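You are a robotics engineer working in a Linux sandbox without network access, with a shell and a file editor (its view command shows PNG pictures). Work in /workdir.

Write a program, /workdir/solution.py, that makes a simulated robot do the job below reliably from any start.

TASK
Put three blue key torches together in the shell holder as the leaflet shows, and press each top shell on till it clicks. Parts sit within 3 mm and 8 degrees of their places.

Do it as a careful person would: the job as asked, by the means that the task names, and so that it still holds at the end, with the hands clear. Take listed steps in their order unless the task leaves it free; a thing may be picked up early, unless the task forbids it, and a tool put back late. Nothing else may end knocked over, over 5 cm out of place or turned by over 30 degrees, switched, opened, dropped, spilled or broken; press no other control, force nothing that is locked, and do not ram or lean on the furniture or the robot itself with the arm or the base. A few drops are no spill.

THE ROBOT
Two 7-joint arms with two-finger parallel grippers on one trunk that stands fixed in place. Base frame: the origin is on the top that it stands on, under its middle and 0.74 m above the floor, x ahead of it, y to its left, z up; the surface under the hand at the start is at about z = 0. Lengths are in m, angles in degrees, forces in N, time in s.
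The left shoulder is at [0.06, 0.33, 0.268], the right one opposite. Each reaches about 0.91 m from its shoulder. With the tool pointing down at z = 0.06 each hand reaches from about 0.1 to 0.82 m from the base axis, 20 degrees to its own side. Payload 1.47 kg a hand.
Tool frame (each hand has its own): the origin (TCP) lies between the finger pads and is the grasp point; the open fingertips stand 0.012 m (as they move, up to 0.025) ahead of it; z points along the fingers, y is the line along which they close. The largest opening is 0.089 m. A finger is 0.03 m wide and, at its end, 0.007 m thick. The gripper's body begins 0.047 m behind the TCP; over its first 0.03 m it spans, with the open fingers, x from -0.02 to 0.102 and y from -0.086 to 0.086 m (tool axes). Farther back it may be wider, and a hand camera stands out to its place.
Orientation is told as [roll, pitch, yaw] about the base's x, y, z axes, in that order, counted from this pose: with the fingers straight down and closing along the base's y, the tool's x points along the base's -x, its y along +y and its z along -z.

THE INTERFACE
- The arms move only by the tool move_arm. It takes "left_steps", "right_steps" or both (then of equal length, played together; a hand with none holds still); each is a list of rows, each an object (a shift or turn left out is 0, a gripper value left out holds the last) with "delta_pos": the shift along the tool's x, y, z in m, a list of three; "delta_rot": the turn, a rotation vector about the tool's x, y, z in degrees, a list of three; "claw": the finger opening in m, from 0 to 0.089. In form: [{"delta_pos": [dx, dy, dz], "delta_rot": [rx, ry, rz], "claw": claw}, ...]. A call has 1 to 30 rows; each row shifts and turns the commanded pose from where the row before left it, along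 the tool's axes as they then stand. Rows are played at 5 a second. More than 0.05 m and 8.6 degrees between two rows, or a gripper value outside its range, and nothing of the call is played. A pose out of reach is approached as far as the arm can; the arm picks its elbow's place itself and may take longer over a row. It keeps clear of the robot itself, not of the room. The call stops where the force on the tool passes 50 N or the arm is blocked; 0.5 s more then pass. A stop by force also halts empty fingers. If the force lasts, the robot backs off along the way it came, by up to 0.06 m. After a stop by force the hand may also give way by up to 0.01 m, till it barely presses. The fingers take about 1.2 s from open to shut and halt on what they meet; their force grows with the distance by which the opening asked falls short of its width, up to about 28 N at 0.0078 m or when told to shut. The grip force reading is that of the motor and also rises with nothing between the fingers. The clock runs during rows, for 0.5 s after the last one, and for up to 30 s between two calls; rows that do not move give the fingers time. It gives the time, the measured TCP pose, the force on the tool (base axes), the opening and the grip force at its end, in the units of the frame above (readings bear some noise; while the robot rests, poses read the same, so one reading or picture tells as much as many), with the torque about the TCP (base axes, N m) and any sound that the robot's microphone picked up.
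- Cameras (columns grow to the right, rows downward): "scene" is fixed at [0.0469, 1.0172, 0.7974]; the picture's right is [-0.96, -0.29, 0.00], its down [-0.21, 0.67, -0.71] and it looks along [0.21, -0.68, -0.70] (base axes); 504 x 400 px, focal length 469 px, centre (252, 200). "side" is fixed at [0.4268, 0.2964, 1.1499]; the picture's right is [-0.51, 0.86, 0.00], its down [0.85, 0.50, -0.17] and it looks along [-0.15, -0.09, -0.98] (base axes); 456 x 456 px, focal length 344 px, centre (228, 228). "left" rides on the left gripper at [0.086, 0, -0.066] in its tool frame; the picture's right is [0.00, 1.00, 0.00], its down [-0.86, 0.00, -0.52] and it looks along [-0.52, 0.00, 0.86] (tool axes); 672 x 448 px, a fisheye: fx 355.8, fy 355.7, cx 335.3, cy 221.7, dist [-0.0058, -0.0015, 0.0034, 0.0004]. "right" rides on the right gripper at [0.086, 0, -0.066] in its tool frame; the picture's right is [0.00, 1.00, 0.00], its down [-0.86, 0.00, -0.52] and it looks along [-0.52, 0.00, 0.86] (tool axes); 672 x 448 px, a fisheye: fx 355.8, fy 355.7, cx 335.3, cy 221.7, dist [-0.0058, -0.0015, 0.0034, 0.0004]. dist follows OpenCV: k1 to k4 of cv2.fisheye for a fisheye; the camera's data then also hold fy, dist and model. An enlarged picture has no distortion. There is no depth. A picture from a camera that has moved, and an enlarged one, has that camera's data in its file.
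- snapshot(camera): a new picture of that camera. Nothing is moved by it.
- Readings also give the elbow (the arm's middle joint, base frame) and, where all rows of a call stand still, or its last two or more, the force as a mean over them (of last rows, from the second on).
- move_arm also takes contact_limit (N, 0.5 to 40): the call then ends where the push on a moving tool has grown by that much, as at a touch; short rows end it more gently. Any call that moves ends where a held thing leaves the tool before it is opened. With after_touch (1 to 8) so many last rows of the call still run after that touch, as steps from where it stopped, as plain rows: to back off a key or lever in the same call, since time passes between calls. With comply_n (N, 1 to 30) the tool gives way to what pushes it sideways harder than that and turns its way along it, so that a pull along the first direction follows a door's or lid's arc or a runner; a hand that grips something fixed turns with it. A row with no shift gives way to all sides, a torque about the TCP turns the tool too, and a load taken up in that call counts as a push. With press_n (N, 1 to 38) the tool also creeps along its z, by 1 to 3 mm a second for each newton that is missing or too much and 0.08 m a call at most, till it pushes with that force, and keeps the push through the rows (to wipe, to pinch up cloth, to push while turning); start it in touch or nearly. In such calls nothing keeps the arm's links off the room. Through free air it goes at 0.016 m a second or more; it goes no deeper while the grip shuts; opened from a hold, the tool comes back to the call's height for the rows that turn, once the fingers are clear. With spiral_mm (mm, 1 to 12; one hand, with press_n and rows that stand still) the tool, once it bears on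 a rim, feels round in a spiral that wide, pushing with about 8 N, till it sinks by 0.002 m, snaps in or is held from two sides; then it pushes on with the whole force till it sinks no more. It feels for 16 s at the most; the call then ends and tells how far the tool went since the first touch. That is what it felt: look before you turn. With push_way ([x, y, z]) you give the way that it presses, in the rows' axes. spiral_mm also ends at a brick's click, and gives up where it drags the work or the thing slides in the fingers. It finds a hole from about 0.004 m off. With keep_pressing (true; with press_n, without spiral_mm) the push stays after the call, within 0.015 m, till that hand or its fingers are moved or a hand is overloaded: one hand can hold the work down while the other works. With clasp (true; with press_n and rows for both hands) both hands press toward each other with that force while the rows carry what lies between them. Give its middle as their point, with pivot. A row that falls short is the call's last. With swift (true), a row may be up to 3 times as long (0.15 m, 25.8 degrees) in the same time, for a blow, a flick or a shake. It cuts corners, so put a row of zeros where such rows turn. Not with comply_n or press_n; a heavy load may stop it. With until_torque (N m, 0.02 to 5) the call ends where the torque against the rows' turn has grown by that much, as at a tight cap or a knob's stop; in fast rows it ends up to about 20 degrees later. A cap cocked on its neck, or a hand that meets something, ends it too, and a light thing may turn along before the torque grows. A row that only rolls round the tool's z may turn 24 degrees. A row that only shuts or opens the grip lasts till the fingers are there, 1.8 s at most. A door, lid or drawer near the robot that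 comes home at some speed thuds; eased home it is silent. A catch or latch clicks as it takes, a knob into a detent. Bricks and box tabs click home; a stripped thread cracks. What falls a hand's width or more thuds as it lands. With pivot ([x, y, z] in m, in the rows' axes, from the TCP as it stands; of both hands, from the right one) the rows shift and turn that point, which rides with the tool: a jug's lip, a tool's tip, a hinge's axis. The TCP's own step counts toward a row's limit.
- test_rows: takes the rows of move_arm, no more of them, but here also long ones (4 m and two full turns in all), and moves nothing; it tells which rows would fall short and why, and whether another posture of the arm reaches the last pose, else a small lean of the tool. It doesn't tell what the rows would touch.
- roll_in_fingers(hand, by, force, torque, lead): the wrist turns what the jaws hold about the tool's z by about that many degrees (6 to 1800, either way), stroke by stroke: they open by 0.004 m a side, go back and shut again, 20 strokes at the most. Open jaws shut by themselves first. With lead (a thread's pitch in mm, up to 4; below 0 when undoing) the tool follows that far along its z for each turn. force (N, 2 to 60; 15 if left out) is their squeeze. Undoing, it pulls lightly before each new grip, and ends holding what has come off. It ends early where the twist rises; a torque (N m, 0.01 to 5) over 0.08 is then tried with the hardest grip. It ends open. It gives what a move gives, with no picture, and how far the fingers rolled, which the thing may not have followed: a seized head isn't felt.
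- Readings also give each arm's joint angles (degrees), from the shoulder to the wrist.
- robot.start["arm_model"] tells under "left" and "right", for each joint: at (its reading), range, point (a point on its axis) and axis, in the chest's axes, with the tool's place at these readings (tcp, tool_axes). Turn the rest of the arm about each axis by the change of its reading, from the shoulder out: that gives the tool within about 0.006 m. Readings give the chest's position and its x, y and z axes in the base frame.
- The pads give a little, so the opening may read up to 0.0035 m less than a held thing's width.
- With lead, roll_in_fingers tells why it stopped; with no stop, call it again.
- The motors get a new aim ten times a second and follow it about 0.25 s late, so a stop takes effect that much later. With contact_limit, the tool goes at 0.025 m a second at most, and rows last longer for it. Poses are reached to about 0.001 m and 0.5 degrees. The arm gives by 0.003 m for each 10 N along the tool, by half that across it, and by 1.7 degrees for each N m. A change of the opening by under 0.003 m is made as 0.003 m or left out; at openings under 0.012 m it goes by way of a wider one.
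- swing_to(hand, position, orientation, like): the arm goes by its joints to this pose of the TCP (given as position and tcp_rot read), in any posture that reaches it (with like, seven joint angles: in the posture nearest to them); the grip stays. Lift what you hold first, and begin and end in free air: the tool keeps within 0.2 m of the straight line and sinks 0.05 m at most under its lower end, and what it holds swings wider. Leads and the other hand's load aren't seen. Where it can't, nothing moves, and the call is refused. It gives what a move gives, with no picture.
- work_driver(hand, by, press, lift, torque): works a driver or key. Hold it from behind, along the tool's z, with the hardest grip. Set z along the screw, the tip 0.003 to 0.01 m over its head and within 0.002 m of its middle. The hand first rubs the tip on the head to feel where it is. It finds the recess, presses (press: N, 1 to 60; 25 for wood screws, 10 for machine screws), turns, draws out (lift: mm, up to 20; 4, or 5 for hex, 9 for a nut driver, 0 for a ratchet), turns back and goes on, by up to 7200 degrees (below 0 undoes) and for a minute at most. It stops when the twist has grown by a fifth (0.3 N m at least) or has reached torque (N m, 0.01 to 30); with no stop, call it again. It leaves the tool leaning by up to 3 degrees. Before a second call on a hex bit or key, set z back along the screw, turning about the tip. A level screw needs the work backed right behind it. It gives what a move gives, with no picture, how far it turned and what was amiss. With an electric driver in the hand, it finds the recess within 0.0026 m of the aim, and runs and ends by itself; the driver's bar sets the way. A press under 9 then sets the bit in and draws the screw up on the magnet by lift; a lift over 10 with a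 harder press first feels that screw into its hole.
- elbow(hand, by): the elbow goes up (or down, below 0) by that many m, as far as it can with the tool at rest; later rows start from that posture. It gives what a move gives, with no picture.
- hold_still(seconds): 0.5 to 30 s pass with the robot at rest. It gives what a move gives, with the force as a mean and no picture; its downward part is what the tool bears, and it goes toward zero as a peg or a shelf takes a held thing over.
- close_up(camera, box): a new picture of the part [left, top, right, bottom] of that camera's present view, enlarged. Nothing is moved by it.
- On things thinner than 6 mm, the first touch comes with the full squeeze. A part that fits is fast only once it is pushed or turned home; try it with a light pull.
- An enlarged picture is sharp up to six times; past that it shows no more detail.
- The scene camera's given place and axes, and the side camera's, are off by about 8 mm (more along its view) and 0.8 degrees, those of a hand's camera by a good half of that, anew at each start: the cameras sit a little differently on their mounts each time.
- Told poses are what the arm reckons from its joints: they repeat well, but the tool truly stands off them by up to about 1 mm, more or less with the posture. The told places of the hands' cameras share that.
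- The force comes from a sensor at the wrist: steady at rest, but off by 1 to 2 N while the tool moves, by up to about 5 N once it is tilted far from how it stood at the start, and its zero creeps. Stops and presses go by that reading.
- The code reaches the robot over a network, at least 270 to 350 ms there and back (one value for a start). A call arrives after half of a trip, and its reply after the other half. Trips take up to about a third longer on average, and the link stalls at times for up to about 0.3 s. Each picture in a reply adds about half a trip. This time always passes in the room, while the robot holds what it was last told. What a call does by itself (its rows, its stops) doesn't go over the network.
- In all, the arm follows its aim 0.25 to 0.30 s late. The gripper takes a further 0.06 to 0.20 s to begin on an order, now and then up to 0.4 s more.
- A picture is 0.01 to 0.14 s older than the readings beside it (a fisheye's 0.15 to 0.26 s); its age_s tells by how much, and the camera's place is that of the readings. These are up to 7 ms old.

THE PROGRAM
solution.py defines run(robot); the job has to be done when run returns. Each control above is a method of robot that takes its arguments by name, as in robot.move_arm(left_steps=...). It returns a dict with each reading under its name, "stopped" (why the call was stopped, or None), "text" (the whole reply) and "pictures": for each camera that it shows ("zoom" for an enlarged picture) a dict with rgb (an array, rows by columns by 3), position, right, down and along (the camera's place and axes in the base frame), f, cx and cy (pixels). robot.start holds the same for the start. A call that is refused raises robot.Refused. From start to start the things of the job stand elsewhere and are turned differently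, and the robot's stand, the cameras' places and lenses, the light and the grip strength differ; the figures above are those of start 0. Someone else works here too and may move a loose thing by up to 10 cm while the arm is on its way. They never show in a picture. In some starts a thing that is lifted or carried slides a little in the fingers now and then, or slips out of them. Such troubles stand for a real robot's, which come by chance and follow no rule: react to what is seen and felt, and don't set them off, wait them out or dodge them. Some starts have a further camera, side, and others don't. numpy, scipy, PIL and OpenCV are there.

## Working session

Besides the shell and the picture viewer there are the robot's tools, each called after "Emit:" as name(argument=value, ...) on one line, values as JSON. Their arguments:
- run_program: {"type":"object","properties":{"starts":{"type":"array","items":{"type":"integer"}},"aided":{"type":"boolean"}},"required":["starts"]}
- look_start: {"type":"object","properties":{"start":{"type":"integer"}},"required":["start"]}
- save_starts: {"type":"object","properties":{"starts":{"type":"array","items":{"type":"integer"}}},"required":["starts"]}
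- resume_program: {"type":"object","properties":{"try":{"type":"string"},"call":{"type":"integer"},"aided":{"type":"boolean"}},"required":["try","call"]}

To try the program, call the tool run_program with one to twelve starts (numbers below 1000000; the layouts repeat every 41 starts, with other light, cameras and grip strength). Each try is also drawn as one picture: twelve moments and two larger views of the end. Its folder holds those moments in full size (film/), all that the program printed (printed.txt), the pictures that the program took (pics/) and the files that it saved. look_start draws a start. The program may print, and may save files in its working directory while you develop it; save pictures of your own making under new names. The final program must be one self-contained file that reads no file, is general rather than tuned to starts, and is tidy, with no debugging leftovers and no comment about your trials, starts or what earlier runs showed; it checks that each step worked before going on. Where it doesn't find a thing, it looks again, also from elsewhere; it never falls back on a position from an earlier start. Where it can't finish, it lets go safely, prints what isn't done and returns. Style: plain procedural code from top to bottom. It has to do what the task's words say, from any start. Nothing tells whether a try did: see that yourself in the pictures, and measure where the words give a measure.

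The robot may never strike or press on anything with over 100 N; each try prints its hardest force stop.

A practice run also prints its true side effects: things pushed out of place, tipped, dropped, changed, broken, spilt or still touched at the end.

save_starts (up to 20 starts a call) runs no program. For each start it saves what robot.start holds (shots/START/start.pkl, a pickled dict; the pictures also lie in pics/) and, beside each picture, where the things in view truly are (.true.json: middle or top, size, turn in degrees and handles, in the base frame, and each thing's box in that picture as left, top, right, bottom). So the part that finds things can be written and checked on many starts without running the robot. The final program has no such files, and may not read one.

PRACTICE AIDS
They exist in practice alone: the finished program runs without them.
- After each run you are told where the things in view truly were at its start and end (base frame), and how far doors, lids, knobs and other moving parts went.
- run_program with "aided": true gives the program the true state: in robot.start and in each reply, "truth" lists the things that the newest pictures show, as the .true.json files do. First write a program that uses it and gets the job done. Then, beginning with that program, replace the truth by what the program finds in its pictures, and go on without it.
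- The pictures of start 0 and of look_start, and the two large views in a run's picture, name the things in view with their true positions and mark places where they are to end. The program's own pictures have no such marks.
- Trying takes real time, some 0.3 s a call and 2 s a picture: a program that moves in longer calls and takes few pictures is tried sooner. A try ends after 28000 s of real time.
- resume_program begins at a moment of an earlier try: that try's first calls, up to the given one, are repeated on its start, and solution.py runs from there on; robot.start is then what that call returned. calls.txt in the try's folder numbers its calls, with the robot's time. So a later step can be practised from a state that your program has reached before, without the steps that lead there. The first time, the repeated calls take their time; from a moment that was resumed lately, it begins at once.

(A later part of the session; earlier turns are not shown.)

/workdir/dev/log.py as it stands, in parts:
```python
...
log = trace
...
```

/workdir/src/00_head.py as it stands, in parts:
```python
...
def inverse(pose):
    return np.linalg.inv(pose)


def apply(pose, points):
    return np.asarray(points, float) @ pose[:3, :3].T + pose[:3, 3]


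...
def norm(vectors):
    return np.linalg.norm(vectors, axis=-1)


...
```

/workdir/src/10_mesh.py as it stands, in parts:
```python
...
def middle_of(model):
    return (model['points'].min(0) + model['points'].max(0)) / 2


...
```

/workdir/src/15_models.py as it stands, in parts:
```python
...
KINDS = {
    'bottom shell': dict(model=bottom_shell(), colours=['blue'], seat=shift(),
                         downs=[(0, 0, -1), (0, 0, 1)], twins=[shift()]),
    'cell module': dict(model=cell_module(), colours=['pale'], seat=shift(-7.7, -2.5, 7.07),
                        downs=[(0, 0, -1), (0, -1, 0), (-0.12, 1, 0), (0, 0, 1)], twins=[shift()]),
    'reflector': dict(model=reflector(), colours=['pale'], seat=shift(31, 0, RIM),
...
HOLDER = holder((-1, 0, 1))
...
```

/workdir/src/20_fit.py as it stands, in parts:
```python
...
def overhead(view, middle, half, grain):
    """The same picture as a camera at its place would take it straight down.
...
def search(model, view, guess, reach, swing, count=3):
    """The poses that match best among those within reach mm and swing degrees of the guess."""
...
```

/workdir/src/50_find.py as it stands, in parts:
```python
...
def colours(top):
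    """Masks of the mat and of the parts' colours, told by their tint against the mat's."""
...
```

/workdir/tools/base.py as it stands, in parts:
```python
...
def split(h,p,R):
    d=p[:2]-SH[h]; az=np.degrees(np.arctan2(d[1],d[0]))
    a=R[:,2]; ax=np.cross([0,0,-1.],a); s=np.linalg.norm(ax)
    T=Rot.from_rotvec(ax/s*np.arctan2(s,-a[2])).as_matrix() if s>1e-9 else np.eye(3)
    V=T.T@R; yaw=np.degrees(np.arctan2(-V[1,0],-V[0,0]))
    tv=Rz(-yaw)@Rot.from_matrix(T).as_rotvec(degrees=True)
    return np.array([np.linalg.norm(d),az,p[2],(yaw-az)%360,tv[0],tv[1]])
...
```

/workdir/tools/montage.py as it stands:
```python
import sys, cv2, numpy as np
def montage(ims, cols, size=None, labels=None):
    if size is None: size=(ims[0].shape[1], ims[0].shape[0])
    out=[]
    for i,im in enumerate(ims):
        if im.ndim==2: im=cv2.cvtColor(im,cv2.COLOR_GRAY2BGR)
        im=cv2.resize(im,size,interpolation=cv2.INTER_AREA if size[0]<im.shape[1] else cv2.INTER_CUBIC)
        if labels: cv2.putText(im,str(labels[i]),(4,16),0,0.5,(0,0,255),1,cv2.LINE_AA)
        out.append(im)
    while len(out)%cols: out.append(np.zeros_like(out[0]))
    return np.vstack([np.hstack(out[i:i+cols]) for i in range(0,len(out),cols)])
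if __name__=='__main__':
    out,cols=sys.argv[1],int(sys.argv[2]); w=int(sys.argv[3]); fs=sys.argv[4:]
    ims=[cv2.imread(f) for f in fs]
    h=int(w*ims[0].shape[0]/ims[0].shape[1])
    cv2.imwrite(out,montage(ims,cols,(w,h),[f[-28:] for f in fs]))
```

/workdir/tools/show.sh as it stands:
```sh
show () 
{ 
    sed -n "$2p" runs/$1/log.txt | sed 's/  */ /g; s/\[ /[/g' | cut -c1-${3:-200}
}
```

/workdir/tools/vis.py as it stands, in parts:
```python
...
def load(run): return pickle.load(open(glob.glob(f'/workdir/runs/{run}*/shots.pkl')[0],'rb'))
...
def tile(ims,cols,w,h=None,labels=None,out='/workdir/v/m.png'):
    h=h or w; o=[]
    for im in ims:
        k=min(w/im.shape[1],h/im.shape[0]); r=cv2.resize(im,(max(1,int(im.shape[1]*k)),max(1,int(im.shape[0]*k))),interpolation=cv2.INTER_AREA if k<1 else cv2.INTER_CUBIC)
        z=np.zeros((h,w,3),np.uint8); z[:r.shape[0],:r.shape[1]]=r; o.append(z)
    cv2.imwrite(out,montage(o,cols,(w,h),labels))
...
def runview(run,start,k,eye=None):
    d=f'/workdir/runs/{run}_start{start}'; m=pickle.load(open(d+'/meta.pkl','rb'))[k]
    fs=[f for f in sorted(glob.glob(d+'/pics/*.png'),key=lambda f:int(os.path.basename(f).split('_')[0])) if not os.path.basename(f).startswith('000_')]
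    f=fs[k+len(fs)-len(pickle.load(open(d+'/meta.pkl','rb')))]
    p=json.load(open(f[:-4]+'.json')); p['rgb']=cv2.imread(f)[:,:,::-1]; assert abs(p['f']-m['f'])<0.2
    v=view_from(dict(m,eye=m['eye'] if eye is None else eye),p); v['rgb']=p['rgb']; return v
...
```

```bash
cd /workdir; for s in 3 4 14 5; do echo "=== $s"; grep -n "FORCED\|TRUE\|found\|hunt\|NO WAY\|STUCK\|FAILED\|MISPL\|GIVING\|NO CLICK" runs/032_start$s/log.txt | awk -F: '$1>60' | sed 's/  */ /g; s/\[ /[/g' | cut -c1-230 | head -40; done
```

```text
=== 3
63: found bottom shell [490.66 576.44 -0.22 -0.02 -0.23 57.21] 57.21 0.69
64: TRUE [([183.0, 261.0, 10.0], 128.0, 0), ([83.0, 513.0, 10.0], -93.0, 0), ([489.0, 578.0, 10.0], 57.0, 0)]
99: FORCED DROP [369.8 273.9 61. ]
102:[49] [50] hunt bottom shell [383.06 271.17 18. ] [(0.59), (0.4), (0.35), (0.36), (0.38), (0.29)] [414.88 261.64 14.47 -21.52 -8.31 6.6 ]
103: TRUE [([183.0, 261.0, 10.0], 128.0, 0), ([414.0, 268.0, 21.0], 8.0, 23), ([385.0, 193.0, 18.0], 0.0, 0)]
110: FORCED DROP [410.3 476.8 80.1]
115: found bottom shell [428.51 423.65 0.16 -0.12 -0.18 -13.22] -13.22 0.67
116: TRUE [([183.0, 261.0, 10.0], 128.0, 0), ([430.0, 427.0, 10.0], -13.0, 0), ([385.0, 193.0, 18.0], 0.0, 0)]
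126: FORCED DROP [370.7 273.4 63.4]
129:[57] [58] hunt bottom shell [383.22 270.8 18. ] [(0.64), (0.64), (0.3), (0.3), (0.28), (0.25)] [385.3 246.31 8.3 -0.65 -0.38 -39.55]
130: TRUE [([183.0, 261.0, 10.0], 128.0, 0), ([388.0, 249.0, 18.0], -40.0, 0), ([385.0, 192.0, 18.0], 0.0, 0)]
162: FORCED DROP [360.5 266.9 80.1]
166:[65] [66] hunt bottom shell [374.03 265.59 18. ] [(0.65), (0.65), (0.48), (0.48), (0.31), (0.47)] [328.41 226.04 8.53 0.35 0.31 7.43]
167: TRUE [([328.0, 229.0, 18.0], 7.0, 0), ([385.0, 274.0, 18.0], -2.0, 0), ([385.0, 192.0, 18.0], 1.0, 0)]
175: FORCED DROP [241. 174.9 200.1]
180: found bottom shell [213.93 302.28 0.32 0.04 0.09 -86.71] -86.71 0.66
181: TRUE [([218.0, 303.0, 10.0], -87.0, 0), ([385.0, 274.0, 18.0], -2.0, 0), ([385.0, 192.0, 18.0], 1.0, 0)]
188: FORCED DROP [325.7 464.8 79.2]
193: found bottom shell [329.65 422.7 0.74 0.03 -0.06 1.22] 1.22 0.7
194: TRUE [([330.0, 426.0, 10.0], 1.0, 0), ([385.0, 274.0, 18.0], -2.0, 0), ([385.0, 192.0, 18.0], 1.0, 0)]
201: FORCED DROP [367. 307.3 81.9]
206: found bottom shell [357.96 430.47 0.71 -0.14 -0.13 -5.62] -5.62 0.69
207: TRUE [([359.0, 434.0, 10.0], -6.0, 0), ([385.0, 274.0, 18.0], -2.0, 0), ([385.0, 192.0, 18.0], 1.0, 0)]
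234: found cell module [361.49 506.03 -0.69 -0.13 0.09 178.03] 178.03 0.84
235: TRUE [([156.0, 442.0, 9.0], -55.0, 0), ([362.0, 506.0, 9.0], 178.0, 0), ([251.0, 544.0, 9.0], -15.0, 0)]
242: FORCED DROP [376. 419. 84.9]
247: found cell module [383.45 428.95 7.72 -35.79 -100.61 96.58] 134.52 0.87
248: TRUE [([156.0, 442.0, 9.0], -55.0, 0), ([362.0, 506.0, 9.0], 178.0, 0), ([378.0, 424.0, 7.0], 135.0, 90)]
261: STUCK
268: STUCK
294: FORCED DROP [312.6 370. 84.8]
299: found cell module [299.3 414.83 7.18 -89.66 -6.42 -3.72] 1.71 0.67
300: TRUE [([300.0, 424.0, 7.0], 2.0, 90), ([377.0, 186.0, 24.0], 1.0, 0), ([378.0, 424.0, 7.0], 135.0, 90)]
307: GRIP FAILED
326: GRIP FAILED
481: FORCED DROP [347.6 204.9 88.1]
485:[118] [119] hunt reflector [340.92 201.23 18. ] [(0.73), (0.71), (0.72), (0.72), (0.72), (0.71)] [315.58 221.22 19.33 -64.27 -65.86 -68.52]
486: TRUE [([317.0, 220.0, 19.0], -162.0, 90), ([132.0, 129.0, 12.0], -134.0, 14), ([158.0, -121.0, 12.0], 87.0, 34)]
509: FORCED DROP [440.2 110.4 85.8]
515: found reflector [487.6 83.27 8.9 -104.36 36.69 105.36] 143.82 0.75
=== 4
68: FORCED DROP [324. 29.4 78. ]
72: found bottom shell [320.91 -45.56 1.72 -0.11 -0.24 6.25] 6.25 0.63
73: TRUE [([427.0, 195.0, 10.0], 102.0, 0), ([320.0, -42.0, 10.0], 6.0, 0), ([402.0, 599.0, 10.0], 46.0, 0)]
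83: FORCED DROP [321.6 42.5 78.8]
86:[46] [47] hunt bottom shell [334.98 39.58 18. ] [(0.59), (0.59), (0.4), (0.34), (0.36), (0.27)] [339.74 -4.94 9.27 -0.05 -0.65 -6.88]
87: TRUE [([427.0, 195.0, 10.0], 102.0, 0), ([320.0, -46.0, 10.0], 7.0, 0), ([340.0, -2.0, 18.0], -7.0, 0)]
94: FORCED DROP [362.9 -139.1 81.7]
99: found bottom shell [358.17 -93.37 1.66 -0.03 -0.4 14.94] 14.94 0.65
100: TRUE [([427.0, 195.0, 10.0], 102.0, 0), ([320.0, -46.0, 10.0], 7.0, 0), ([357.0, -90.0, 10.0], 15.0, 0)]
107: FORCED DROP [369. 23.6 82.3]
112: found bottom shell [330.58 -48.97 1.41 -0.07 -0.03 -4.85] -4.85 0.64
113: TRUE [([427.0, 195.0, 10.0], 102.0, 0), ([330.0, -46.0, 10.0], -5.0, 0), ([357.0, -91.0, 10.0], 16.0, 0)]
148: FORCED DROP [321.7 122.8 62.1]
152:[62] [63] hunt bottom shell [335.16 119.92 18. ] [(0.47), (0.47), (0.37), (0.29), (0.2), (0.35)] [353.74 118.02 12.8 -10.11 -5.43 -2.65]
153:hunt bottom shell [335.16 119.92 18. ] [(0.56), (0.47), (0.47), (0.47), (0.38), (0.42)] [354.38 117.67 15.31 -11.44 -9. -3.12]
154: TRUE [([335.0, 43.0, 18.0], 0.0, 0), ([330.0, -46.0, 10.0], -5.0, 0), ([353.0, 123.0, 22.0], -2.0, 14)]
164: FORCED DROP [321.9 121.6 61.4]
167:[67] [68] hunt bottom shell [335.55 118.87 18. ] [(0.54), (0.54), (0.38), (0.3), (0.3), (0.33)] [363.55 116.18 12.56 -4.61 -5.99 5.22]
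168:hunt bottom shell [335.55 118.87 18. ] [(0.41), (0.61), (0.61), (0.54), (0.54), (0.54)] [364.28 115.91 14.56 -5.78 -9.87 4.88]
169: TRUE [([335.0, 43.0, 18.0], 0.0, 0), ([330.0, -46.0, 10.0], -5.0, 0), ([362.0, 120.0, 22.0], 5.0, 11)]
207: FORCED DROP [399.3 99.4 83.8]
212: found cell module [430.47 180.64 -0.09 0.27 -0.19 24.62] 24.62 0.87
213: TRUE [([430.0, 180.0, 9.0], 24.0, 0), ([51.0, 438.0, 9.0], 116.0, 0), ([193.0, 507.0, 9.0], 41.0, 0)]
241: STUCK
259: FORCED DROP [323.2 317.7 79.4]
264: found cell module [284.93 370.68 8.3 88.64 17.24 17.25] 21.99 0.59
265: TRUE [([328.0, 36.0, 24.0], 0.0, 0), ([288.0, 362.0, 9.0], 22.0, 90), ([328.0, 117.0, 24.0], 0.0, 0)]
358: FORCED DROP [365.6 235.2 75.7]
363:[115] hunt button [381.15 234.4 18. ] [(0.71), (0.71), (0.74), (0.73), (0.75), (0.67)] [330.51 192.2 7.19 -69.56 -58.32 78.61]
364: TRUE [([196.0, 277.0, 4.0], 32.0, 0), ([175.0, 322.0, 4.0], -17.0, 0), ([382.0, 358.0, 6.0], 151.0, 90)]
366:NO WAY button
369: found button [196.09 276.97 -0.05 0.19 0.14 31.96] 31.96 0.66
371: found button [174.85 322.18 0.02 0.12 0.1 -16.99] -16.99 0.69
373: found button [384.42 361.9 6.41 -28.35 -111.59 111.21] 151.56 0.67
379: FORCED DROP [204. 174.5 78.1]
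384: found button [196.23 227.76 0.03 0.52 -0.45 -83.4 ] -83.41 0.69
385: TRUE [([197.0, 228.0, 4.0], -84.0, 0), ([175.0, 322.0, 4.0], -17.0, 0), ([382.0, 358.0, 6.0], 151.0, 90)]
404: FORCED DROP [332.8 65. 75.7]
408:[127] [128] hunt button [343.6 56.57 18. ] [(0.69), (0.72), (0.65), (0.65), (0.69), (0.75)] [332.84 33.29 14.59 -71.82 -63.86 77.98]
409: TRUE [([279.0, 121.0, 14.0], -19.0, 90), ([175.0, 322.0, 4.0], -17.0, 0), ([382.0, 358.0, 6.0], 151.0, 90)]
=== 14
65: found bottom shell [301.28 370.32 0.59 -0.06 0.16 37.57] 37.57 0.72
66: TRUE [([157.0, 232.0, 10.0], 114.0, 0), ([534.0, 382.0, 10.0], -65.0, 0), ([300.0, 373.0, 10.0], 37.0, 0)]
76: FORCED DROP [371.4 -7.7 61.8]
80:[49] [50] hunt bottom shell [384.5 -10.34 18. ] [(0.6), (0.6), (0.39), (0.22), (0.29), (0.31)] [387.95 -17.72 11.33 -14.09 -1.95 10.05]
81: TRUE [([157.0, 232.0, 10.0], 114.0, 0), ([387.0, -12.0, 20.0], 10.0, 14), ([300.0, 373.0, 10.0], 37.0, 0)]
103: FORCED DROP [422.8 170.1 81.2]
108: found bottom shell [418.72 239.83 0.4 -0.02 0.28 16.8 ] 16.8 0.67
109: TRUE [([157.0, 232.0, 10.0], 114.0, 0), ([385.0, -6.0, 18.0], 0.0, 0), ([419.0, 243.0, 10.0], 16.0, 0)]
131: FORCED DROP [240.1 243.4 80.3]
136: found bottom shell [182.32 233.13 1.61 0.61 -0.16 112.29] 112.29 0.66
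137: TRUE [([179.0, 232.0, 10.0], 112.0, 0), ([385.0, -6.0, 18.0], 0.0, 0), ([385.0, 73.0, 18.0], 0.0, 0)]
154: FORCED DROP [416. 179.4 79. ]
159:[69] hunt bottom shell [424.51 171.01 18. ] [(0.52), (0.52), (0.33), (0.39), (0.29), (0.3)] [435.36 202.52 10.29 -24.95 -2.68 -88.76]
160:hunt bottom shell [424.51 171.01 18. ] [(0.18), (0.52), (0.52), (0.52), (0.65), (0.33)] [428.29 118.18 41.02 61.33 68.67 66.21]
161: TRUE [([440.0, 205.0, 18.0], -88.0, 22), ([385.0, -6.0, 18.0], 0.0, 0), ([385.0, 73.0, 18.0], 0.0, 0)]
163:NO WAY bottom shell
171:[95] hunt bottom shell [366.82 -10.01 18. ] [(0.43), (0.29), (0.34), (0.32), (0.32), (0.37)] [379.71 76.07 38.48 161.63 -14.9 21.34]
172:hunt bottom shell [366.82 -10.01 18. ] [(0.32), (0.43), (0.34), (0.29), (0.29), (0.32)] [379.7 76.03 38.61 161.61 -14.93 21.44]
173:[96] hunt bottom shell [366.47 69.99 18. ] [(0.31), (0.32), (0.29), (0.32), (0.38), (0.36)] [363.51 71.13 40.35 1.44 -166.32 1.99]
174:hunt bottom shell [366.47 69.99 18. ] [(0.41), (0.42), (0.27), (0.36), (0.31), (0.24)] [379.52 54.59 58.17 -80.21 56.36 56.14]
175:[97] hunt bottom shell [366.12 149.99 18. ] [(0.48), (0.48), (0.49), (0.42), (0.34), (0.32)] [358.12 153.83 22.63 0.44 177.05 -16.05]
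176:hunt bottom shell [366.12 149.99 18. ] [(0.75), (0.48), (0.48), (0.36), (0.48), (0.49)] [347.18 180.3 27.43 -79.8 7.94 9.9 ]
177:NO WAY bottom shell
198: FORCED DROP [281. 40. 84.2]
202:[103] [104] hunt cell module [282.32 46.24 18. ] [(0.22), (0.51), (0.48), (0.39), (0.17), (0.37)] [284.94 61.26 12.35 74.46 65.74 74.96]
203:hunt cell module [282.32 46.24 18. ] [(0.67), (0.36), (0.35), (0.34), (0.6), (0.56)] [302.61 84.25 32.94 -63.9 -72.88 63.98]
204: TRUE [([190.0, 29.0, 9.0], 48.0, 90), ([377.0, -12.0, 24.0], -1.0, 0), ([498.0, 137.0, 9.0], -105.0, 0)]
212: found cell module [182.87 34.45 8.81 84.41 37.82 38.02] 48.51 0.77
214: TRUE [([190.0, 29.0, 9.0], 48.0, 90), ([377.0, -12.0, 24.0], -1.0, 0), ([498.0, 137.0, 9.0], -105.0, 0)]
253: FORCED DROP [375.3 -18.2 86.4]
258:[121] hunt reflector [369.7 -21.98 18. ] [(0.36), (0.25), (0.25), (0.25), (0.22), (0.2)] [374.24 1.62 20.65 -19.02 -25.26 87.36]
259:hunt reflector [369.7 -21.98 18. ] [(0.31), (0.29), (0.29), (0.32), (0.32), (0.27)] [375.42 2.4 18.03 20.11 -0.71 -93.01]
261:[124] hunt reflector [369.7 -21.98 18. ] [(0.27), (0.26), (0.28), (0.26), (0.24), (0.19)] [368.64 -6.8 37.32 9.26 -26.11 84.88]
262:hunt reflector [369.7 -21.98 18. ] [(0.35), (0.33), (0.42), (0.3), (0.27), (0.31)] [374.86 1.2 32.65 -24.17 31.77 -85.01]
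265:[127] hunt reflector [369.7 -21.98 18. ] [(0.31), (0.3), (0.26), (0.22), (0.24), (0.23)] [373.2 -4.05 26.51 -7.82 -10.31 -97.64]
266:hunt reflector [369.7 -21.98 18. ] [(0.48), (0.47), (0.34), (0.34), (0.31), (0.31)] [370.96 -19.21 29.31 -0.33 2.36 90.64]
267: TRUE [([320.0, -99.0, 13.0], -90.0, 136), ([416.0, -10.0, 24.0], 1.0, 8), ([272.0, -77.0, 12.0], -5.0, 20)]
286:[162] hunt reflector [366.82 -10.01 18. ] [(0.26), (0.26), (0.22), (0.35), (0.23), (0.18)] [374.37 2.15 27.36 -3.51 -5.12 91. ]
287:hunt reflector [366.82 -10.01 18. ] [(0.41), (0.41), (0.37), (0.34), (0.26), (0.26)] [377.54 55.14 45.55 0.63 28.61 -83.91]
288:[163] hunt reflector [366.47 69.99 18. ] [(0.21), (0.23), (0.22), (0.25), (0.24), (0.24)] [372.58 5.23 38.47 -14.96 -29.17 86.08]
=== 5
95: FORCED DROP [431.2 452.4 80.2]
100:[49] hunt bottom shell [443.99 449.6 18. ] [(0.37), (0.19), (0.25), (0.15), (0.22), (0.22)] [394.42 458.05 33.94 157.81 -3.15 -12.32]
101:hunt bottom shell [443.99 449.6 18. ] [(0.37), (0.27), (0.48), (0.48), (0.42), (0.33)] [462.54 395.21 46.77 -70.08 -69.08 68.7 ]
104:[52] hunt bottom shell [443.99 449.6 18. ] [(0.34), (0.26), (0.21), (0.21), (0.21), (0.14)] [395.44 457.61 34.51 157.16 -2.62 -14.2 ]
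105:hunt bottom shell [443.99 449.6 18. ] [(0.37), (0.56), (0.37), (0.56), (0.33), (0.31)] [430.5 417.83 30.15 -58.07 74.75 -59.77]
106: TRUE [([384.0, 293.0, 18.0], 0.0, 0), ([453.0, 519.0, 10.0], -3.0, 11), ([384.0, 373.0, 18.0], 0.0, 0)]
108:NO WAY bottom shell
112: found bottom shell [452.32 516.17 3.62 -7.47 -0.13 -2.98] -2.96 0.62
121: FORCED DROP [371.1 453.3 62.5]
125:[63] [64] hunt bottom shell [384.72 450.52 18. ] [(0.66), (0.66), (0.32), (0.31), (0.2), (0.29)] [385.34 448.02 9.7 -3.31 -0.01 1. ]
126: TRUE [([384.0, 293.0, 18.0], 0.0, 0), ([385.0, 451.0, 18.0], 1.0, 4), ([384.0, 373.0, 18.0], 0.0, 0)]
136: FORCED DROP [371.7 452.9 61.8]
139:[68] [69] hunt bottom shell [384.36 449.85 18. ] [(0.69), (0.69), (0.43), (0.36), (0.36), (0.35)] [385.22 448.68 9.2 -1.03 -0.6 0.87]
140: TRUE [([384.0, 293.0, 18.0], 0.0, 0), ([385.0, 452.0, 18.0], 1.0, 1), ([384.0, 373.0, 18.0], 0.0, 0)]
162: FORCED DROP [407.8 474.6 84.2]
166:[75] [76] hunt cell module [413.62 474.8 18. ] [(0.75), (0.5), (0.5), (0.75), (0.48), (0.48)] [388.32 508.91 14.4 -77.06 7.74 6.56]
167: TRUE [([469.0, 360.0, 9.0], 71.0, 0), ([387.0, 518.0, 9.0], -2.0, 90), ([429.0, 618.0, 9.0], 105.0, 0)]
172:[78] [79] hunt cell module [388.32 508.91 18. ] [(0.8), (0.8), (0.48), (0.49), (0.67), (0.62)] [387.92 526.98 10.73 89.92 -2.66 -0.1 ]
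173: TRUE [([469.0, 360.0, 9.0], 71.0, 0), ([387.0, 518.0, 9.0], -2.0, 90), ([429.0, 618.0, 9.0], 105.0, 0)]
208: FORCED DROP [370.9 330.9 85. ]
212:[87] [88] hunt cell module [377.04 332.26 18. ] [(0.8), (0.8), (0.61), (0.61), (0.57), (0.61)] [405.1 336.78 16.42 90.04 7.67 5.38]
213: TRUE [([406.0, 328.0, 17.0], 8.0, 90), ([390.0, 567.0, 9.0], -1.0, 0), ([377.0, 287.0, 24.0], 0.0, 0)]
235: FORCED DROP [378.2 348.7 83.9]
239:[92] [93] hunt cell module [383.99 350.76 18. ] [(0.42), (0.47), (0.5), (0.5), (0.54), (0.54)] [374.18 347.22 18.6 0.36 -179.72 -1.32]
240:hunt cell module [383.99 350.76 18. ] [(0.51), (0.42), (0.57), (0.34), (0.47), (0.47)] [378.14 369.95 42.59 90.02 12.59 -11.8 ]
241: TRUE [([229.0, 205.0, 9.0], -175.0, 90), ([393.0, 401.0, 17.0], -16.0, 90), ([377.0, 287.0, 24.0], 0.0, 0)]
247:[95] [96] hunt cell module [378.14 369.95 18. ] [(0.8), (0.73), (0.57), (0.57), (0.25), (0.24)] [390.77 392.46 24.42 -81.78 11.34 -12.71]
248: TRUE [([229.0, 205.0, 9.0], -175.0, 90), ([393.0, 401.0, 17.0], -16.0, 90), ([377.0, 287.0, 24.0], 0.0, 0)]
262:[101] [102] hunt cell module [230.1 200.17 18. ] [(0.64), (0.64), (0.64), (0.62), (0.62), (0.62)] [228.19 214.98 9.03 16.27 -136.07 113.18]
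263: TRUE [([229.0, 205.0, 9.0], -175.0, 90), ([393.0, 401.0, 17.0], -16.0, 90), ([377.0, 287.0, 24.0], 0.0, 0)]
296: FORCED DROP [271.4 180.8 79.1]
301: found cell module [296.52 212.26 7.71 -77.32 -51.22 40.92] 59.78 0.78
302: TRUE [([288.0, 217.0, 7.0], 60.0, 90), ([393.0, 401.0, 17.0], -16.0, 90), ([377.0, 287.0, 24.0], 0.0, 0)]
309: FORCED DROP [187.5 136.6 76.9]
313:[115] [116] hunt cell module [196.64 133.92 18. ] [(0.59), (0.26), (0.56), (0.57), (0.32), (0.53)] [237.92 122.59 11.54 -71.24 63.9 -73.29]
314: TRUE [([277.0, 161.0, 11.0], 10.0, 75), ([393.0, 401.0, 17.0], -16.0, 90), ([377.0, 287.0, 24.0], 0.0, 0)]
321: FORCED DROP [400.5 225.6 85.8]
326: found reflector [410.55 146.24 11.29 -11.12 -10.36 -96.12] -96.65 0.8
327: TRUE [([165.0, 393.0, 12.0], -180.0, 39), ([410.0, 146.0, 12.0], -97.0, 83), ([145.0, 36.0, 12.0], -9.0, 25)]
```

```bash
cd /workdir; for s in 3 4 14 5; do ls -l --time-style=full-iso runs/032_start$s/log.txt runs/032_start$s/solution.py runs/032_start$s/pics/000_left.png | awk '{print $7,$9}'; grep "=== saved" runs/032_start$s/log.txt | tail -1; done; source tools/show.sh; show 032_start3 300,345 220
```

```text
20:40:08.728258262 runs/032_start3/log.txt
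00:00:00.000000000 runs/032_start3/pics/000_left.png
20:16:33.584141913 runs/032_start3/solution.py
=== saved at call 858 cpu 385.97
20:42:57.023539143 runs/032_start4/log.txt
00:00:00.000000000 runs/032_start4/pics/000_left.png
20:16:31.728642266 runs/032_start4/solution.py
=== saved at call 627 cpu 598.03
23:14:36.897905559 runs/032_start14/log.txt
00:00:00.000000000 runs/032_start14/pics/000_left.png
20:16:33.721670721 runs/032_start14/solution.py
=== saved at call 1927 cpu 7263.13
20:42:24.370040831 runs/032_start5/log.txt
00:00:00.000000000 runs/032_start5/pics/000_left.png
20:16:31.397033909 runs/032_start5/solution.py
=== saved at call 546 cpu 719.91
 TRUE [([300.0, 424.0, 7.0], 2.0, 90), ([377.0, 186.0, 24.0], 1.0, 0), ([378.0, 424.0, 7.0], 135.0, 90)]
=== saved at call 392 cpu 176.26
cell module to 1 left price 4.86 relay
[98] look cell module left [299.41 415.17 6.94 -90.01 -6.2 -4.12] moved [0.09 0.25 0.33 -0.37 0.37 -0.11] [0.83, 0.83, 0.44]
 lower 5 [0.1 0.26 5.35] [-0.24 -0.16 -0.12] [0.3 -0.4 0.2] 50.8
 lower -9 [0.3 0.66 -0.35] [-0.14 -0.16 -0.12] [0.3 0.1 0.9] 50.8
 gripped 0.57 30.0 [-0.05 -0.09 1.96] [-0. -0.04 1.35]
 GRIP FAILED
 opened 50.8 [0.14 -0.2 0.95]
=== saved at call 402 cpu 177.19
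cell module to 1 left price 6.91 relay
 unwind left None [-89.1, -29.6, 81.2, 149.8, 27.0, 45.9, 102.6] [357.81 9.34 76.89 305.19 -0.29 12. ]
[99] look cell module left [383.32 429.81 6.31 -35.12 -100.71 96.33] moved [0.54 1.47 -0.52 0.04 -0.16 -0.55] [0.71, 0.71, 0.5]
 lower 5 [0.28 0.3 5.05] [-0. -0.16 -0.04] [0.2 -0.3 0.3] 24.1
 lower -9 [0.78 0.3 -0.45] [-0. -0.16 -0.04] [-0.1 -0.3 0.8] 24.1
 gripped 0.72 18.2 [0.14 -0.19 0.32] [-0.62 -0.3 0.85]
 lower 12 [0.1 0.79 12.05] [0.08 0.03 0.09] [0.4 -0.2 0.2] 18.2
 lower -6 [0.2 -0.11 -0.65] [0.08 0.03 0.09] [0.5 -0.5 0.9] 18.2
 laid cell module [390.9 450.34 6.07 -89.36 -10.57 0.33]
 opened 23.1 [0.51 -0.29 0.32]
=== saved at call 420 cpu 178.32
cell module to 1 left price 4.94 relay
[100] look cell module left [390.19 450.97 6.75 -89.67 -10.27 0.56] moved [-0.88 0.71 -0.07 -0.26 0.06 0.66] [0.82, 0.82, 0.5]
 lower 5 [0. 0.18 4.07] [0.08 -0.16 0.18] [0.2 -0.4 0. ] 51.2
 lower -9 [0.4 -0.02 -0.83] [-0.02 -0.16 0.18] [0.4 -0.4 0.8] 51.2
 gripped 0.73 30.4 [0.49 -0.35 1.7 ] [0.2 -0.22 0.97]
 GRIP FAILED
 opened 50.5 [0.45 -0.3 0.81]
=== saved at call 430 cpu 179.13
cell module to 1 left price 5.02 relay
[101] look cell module left [396.98 451.87 6.44 -89.36 -10.83 0.14] moved [6.78 1.05 0.08 0.26 -0.08 -0.64] [0.63, 0.78, 0.43]
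=== saved at call 432 cpu 180.0
cell module to 1 left price 5.62 relay
[102] look cell module left [307.33 415.49 6.6 -89.64 -6.47 -4.52] moved [7.83 1.24 0.14 0.35 0.11 -0.44] [0.51, 0.77, 0.53]
=== saved at call 434 cpu 180.87
cell module to 1 left price 5.0 relay
[103] look cell module left [396.71 451.56 6.65 -89.36 -11.21 -0.05] moved [-0.28 -0.25 -0.27 -0.03 -0.12 -0.36] [0.79, 0.79, 0.35]
 lower 5 [-0.03 -0.49 5.06] [0.05 -0.06 0.32] [0.5 -0.2 0.4] 29.0
 lower -9 [0.57 -0.29 -1.54] [0.05 -0.06 0.32] [0.7 -0.2 0.7] 29.7
 gripped 0.59 18.2 [0.34 -0.31 0.24] [-0.93 0.11 0.36]
 lower 12 [-0.12 -0.76 11.62] [-0.2 -0.22 -0.01] [0.7 -0.1 0.3] 18.2
 lower -6 [0.18 -0.16 -0.28] [-0.2 -0.22 -0.01] [0.5 -0.6 0.9] 18.2
 laid cell module [391.85 450.83 6.86 -89.37 -10.26 0.42]
 opened 23.1 [0.47 -0.41 0.29]
=== saved at call 449 cpu 181.88
cell module to 1 left price 5.0 relay
```

```bash
cd /workdir; cat > /tmp/c.py <<'EOF'
exec(open('/workdir/tools/vis.py').read())
ims=[]
for s,k in [(14,68),(4,126),(5,91),(14,120),(3,117),(5,114)]:
    v=runview('032',s,k)
    top=overhead(v,np.r_[v['pose'][:2,3],12.0],200,1.0)
    m=colours(top); im=np.clip(top['image'][:,:,::-1],0,255).astype(np.uint8)
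    o=np.zeros_like(im); o[m['mat']]=(0,90,0); o[m['blue']]=(255,80,0); o[m['pink']]=(200,0,255); o[m['pale']]=(220,220,220)
    ims+=[im,o]
tile(ims,4,400)
EOF
python /tmp/c.py
```

```text
(no output)
```

View /workdir/v/m.png

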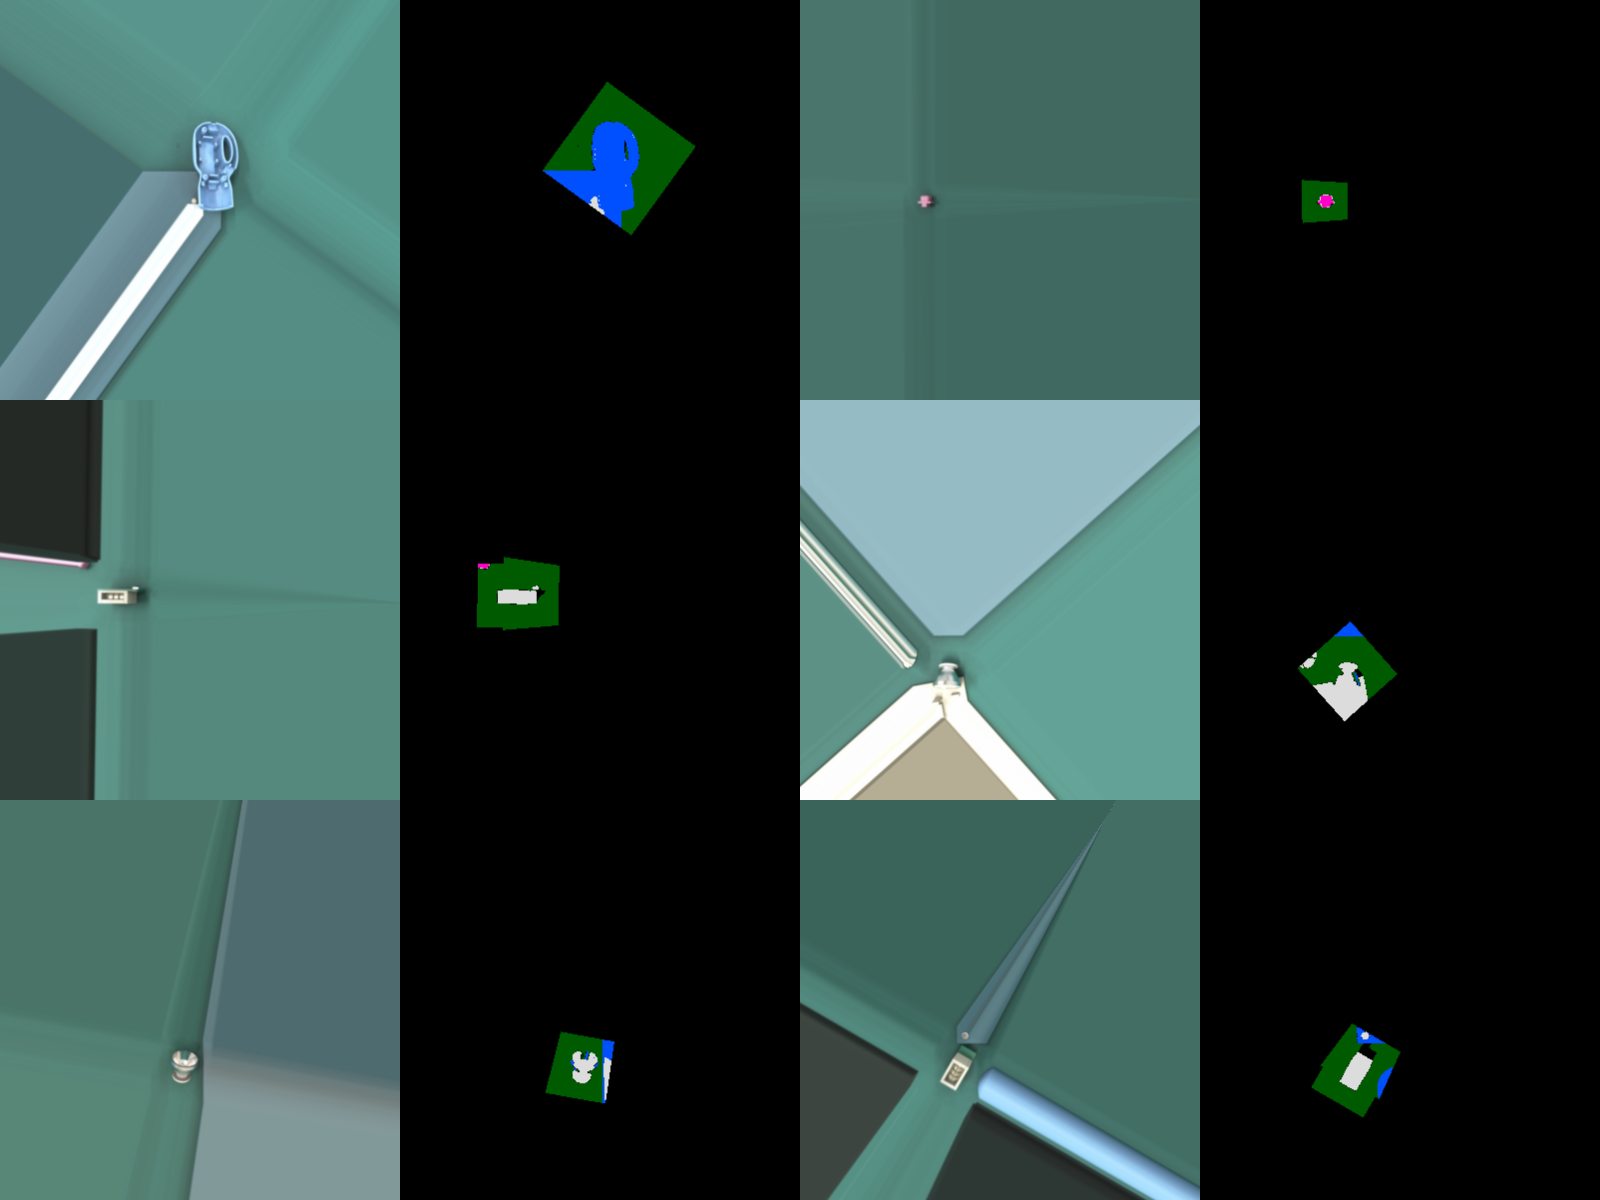

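```bash
cd /workdir; cat > tools/drops.py <<'EOF'
exec(open('/workdir/tools/vis.py').read())
def drops(run,s):
    lines=open(f'/workdir/runs/{run}_start{s}/log.txt').read().split('\n'); meta=pickle.load(open(f'/workdir/runs/{run}_start{s}/meta.pkl','rb'))
    out=[]; call=None; kind=None; last=-1
    for i,l in enumerate(lines):
        m=re.search(r'saved at call (\d+)',l)
        if m: call=int(m.group(1))
        m=re.match(r'(?:\[\d+\] )*([a-z ]+) to \d (left|right) price',l)
        if m: kind=m.group(1)
        if 'FORCED DROP' in l:
            k=next(k for k in range(last+1,len(meta)) if meta[k]['f']<400 and meta[k]['f']>350 and meta[k]['gap']>80)
            w=pickle.load(open(f'/workdir/runs/{run}_start{s}/world_{call}.pkl','rb'))
            out.append(dict(run=run,s=s,k=k,kind=kind,world=w,truth=meta[k]['truth'],call=call))
        for m in re.finditer(r'\[(\d+)\] ',l):
            if int(m.group(1))==last+1: last+=1
    return out
NAME={'reflector':'lamp reflector','button':'large button'}
def stray_of(d):
    """the true stray: of this kind, and not near a known one; also drops the stale entry from the world"""
    w=d['world']; ts=[t for t in d['truth'] if t['name']==NAME.get(d['kind'],d['kind'])]
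    mid=lambda x: apply(x['pose'],middle_of(KINDS[x['kind']]['model']))
    mine=[x for x in w['things'] if x['kind']==d['kind']]
    new=[t for t in ts if all(norm(np.array(t['centre'])*1000-mid(x))>9 for x in mine)]
    return new[0] if new else None
EOF
cat > /tmp/c.py <<'EOF'
exec(open('/workdir/tools/drops.py').read())
ds=[d for s in (3,4,5,14) for d in drops('032',s)]
ims=[];lab=[]
for d in ds:
    t=stray_of(d)
    if t is None: print(d['s'],d['k'],d['kind'],'none'); continue
    p=apply(inverse(d['world']['holder']),np.array(t['centre'])*1000)
    on=-110<p[0]<75 and abs(p[1])<140
    print(d['s'],d['k'],d['kind'],t['centre'],t['tilt'],'ON HOLDER'*int(on))
    if on and len(ims)<16 and (d['kind']!='bottom shell' or d['k']%2):
        v=runview('032',d['s'],d['k'])
        top=overhead(v,np.r_[apply(d['world']['holder'],[-18,0,0])[:2],12.0],170,0.85)
        m=colours(top); im=np.clip(top['image'][:,:,::-1],0,255).astype(np.uint8)
        o=np.zeros_like(im); o[m['mat']]=(0,90,0); o[m['blue']]=(255,80,0); o[m['pink']]=(200,0,255); o[m['pale']]=(220,220,220)
        ims+=[im,o]; lab+=['%d %d %s'%(d['s'],d['k'],d['kind']),'']
tile(ims,4,400,labels=lab)
EOF
python /tmp/c.py
```

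```text
3 49 bottom shell [0.414, 0.268, 0.021] 23 ON HOLDER
3 52 bottom shell [0.43, 0.427, 0.01] 0 
3 57 bottom shell [0.388, 0.249, 0.018] 0 ON HOLDER
3 65 bottom shell [0.328, 0.229, 0.018] 0 ON HOLDER
3 68 bottom shell [0.218, 0.303, 0.01] 0 
3 71 bottom shell [0.33, 0.426, 0.01] 0 
3 74 bottom shell [0.359, 0.434, 0.01] 0 
3 84 cell module [0.378, 0.424, 0.007] 90 
3 96 cell module [0.3, 0.424, 0.007] 90 
3 118 reflector [0.317, 0.22, 0.019] 90 ON HOLDER
3 124 reflector [0.488, 0.082, 0.011] 90 
3 130 reflector [0.417, 0.189, 0.023] 65 ON HOLDER
4 41 bottom shell [0.32, -0.042, 0.01] 0 
4 46 bottom shell [0.34, -0.002, 0.018] 0 ON HOLDER
4 49 bottom shell [0.357, -0.09, 0.01] 0 
4 52 bottom shell [0.33, -0.046, 0.01] 0 
4 62 bottom shell [0.353, 0.123, 0.022] 14 ON HOLDER
4 67 bottom shell [0.362, 0.12, 0.022] 11 ON HOLDER
4 78 cell module [0.43, 0.18, 0.009] 0 
4 91 cell module [0.288, 0.362, 0.009] 90 
4 113 button [0.382, 0.358, 0.006] 90 
4 123 button [0.197, 0.228, 0.004] 0 
4 127 button [0.279, 0.121, 0.014] 90 ON HOLDER
4 151 button [0.279, 0.121, 0.014] 90 ON HOLDER
5 47 bottom shell [0.453, 0.519, 0.01] 11 
5 63 bottom shell [0.385, 0.451, 0.018] 4 ON HOLDER
5 68 bottom shell none
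5 75 cell module [0.387, 0.518, 0.009] 90 
5 87 cell module [0.406, 0.328, 0.017] 90 ON HOLDER
5 92 cell module [0.393, 0.401, 0.017] 90 ON HOLDER
5 112 cell module [0.288, 0.217, 0.007] 90 
5 115 cell module [0.277, 0.161, 0.011] 75 
5 118 reflector [0.41, 0.146, 0.012] 83 
14 49 bottom shell [0.387, -0.012, 0.02] 14 ON HOLDER
14 56 bottom shell [0.419, 0.243, 0.01] 0 
14 63 bottom shell [0.179, 0.232, 0.01] 0 
14 67 bottom shell [0.44, 0.205, 0.018] 22 ON HOLDER
14 103 cell module [0.19, 0.029, 0.009] 90 
14 119 reflector [0.32, -0.099, 0.013] 136 
14 169 reflector [0.406, -0.091, 0.011] 90 
14 172 reflector [0.396, -0.076, 0.013] 4 
14 748 button [0.155, 0.214, 0.006] 90 
14 757 button [0.248, 0.075, 0.004] 180 
14 765 button [0.23, 0.228, 0.004] 0 
14 769 button [0.378, 0.112, 0.012] 0 ON HOLDER
```

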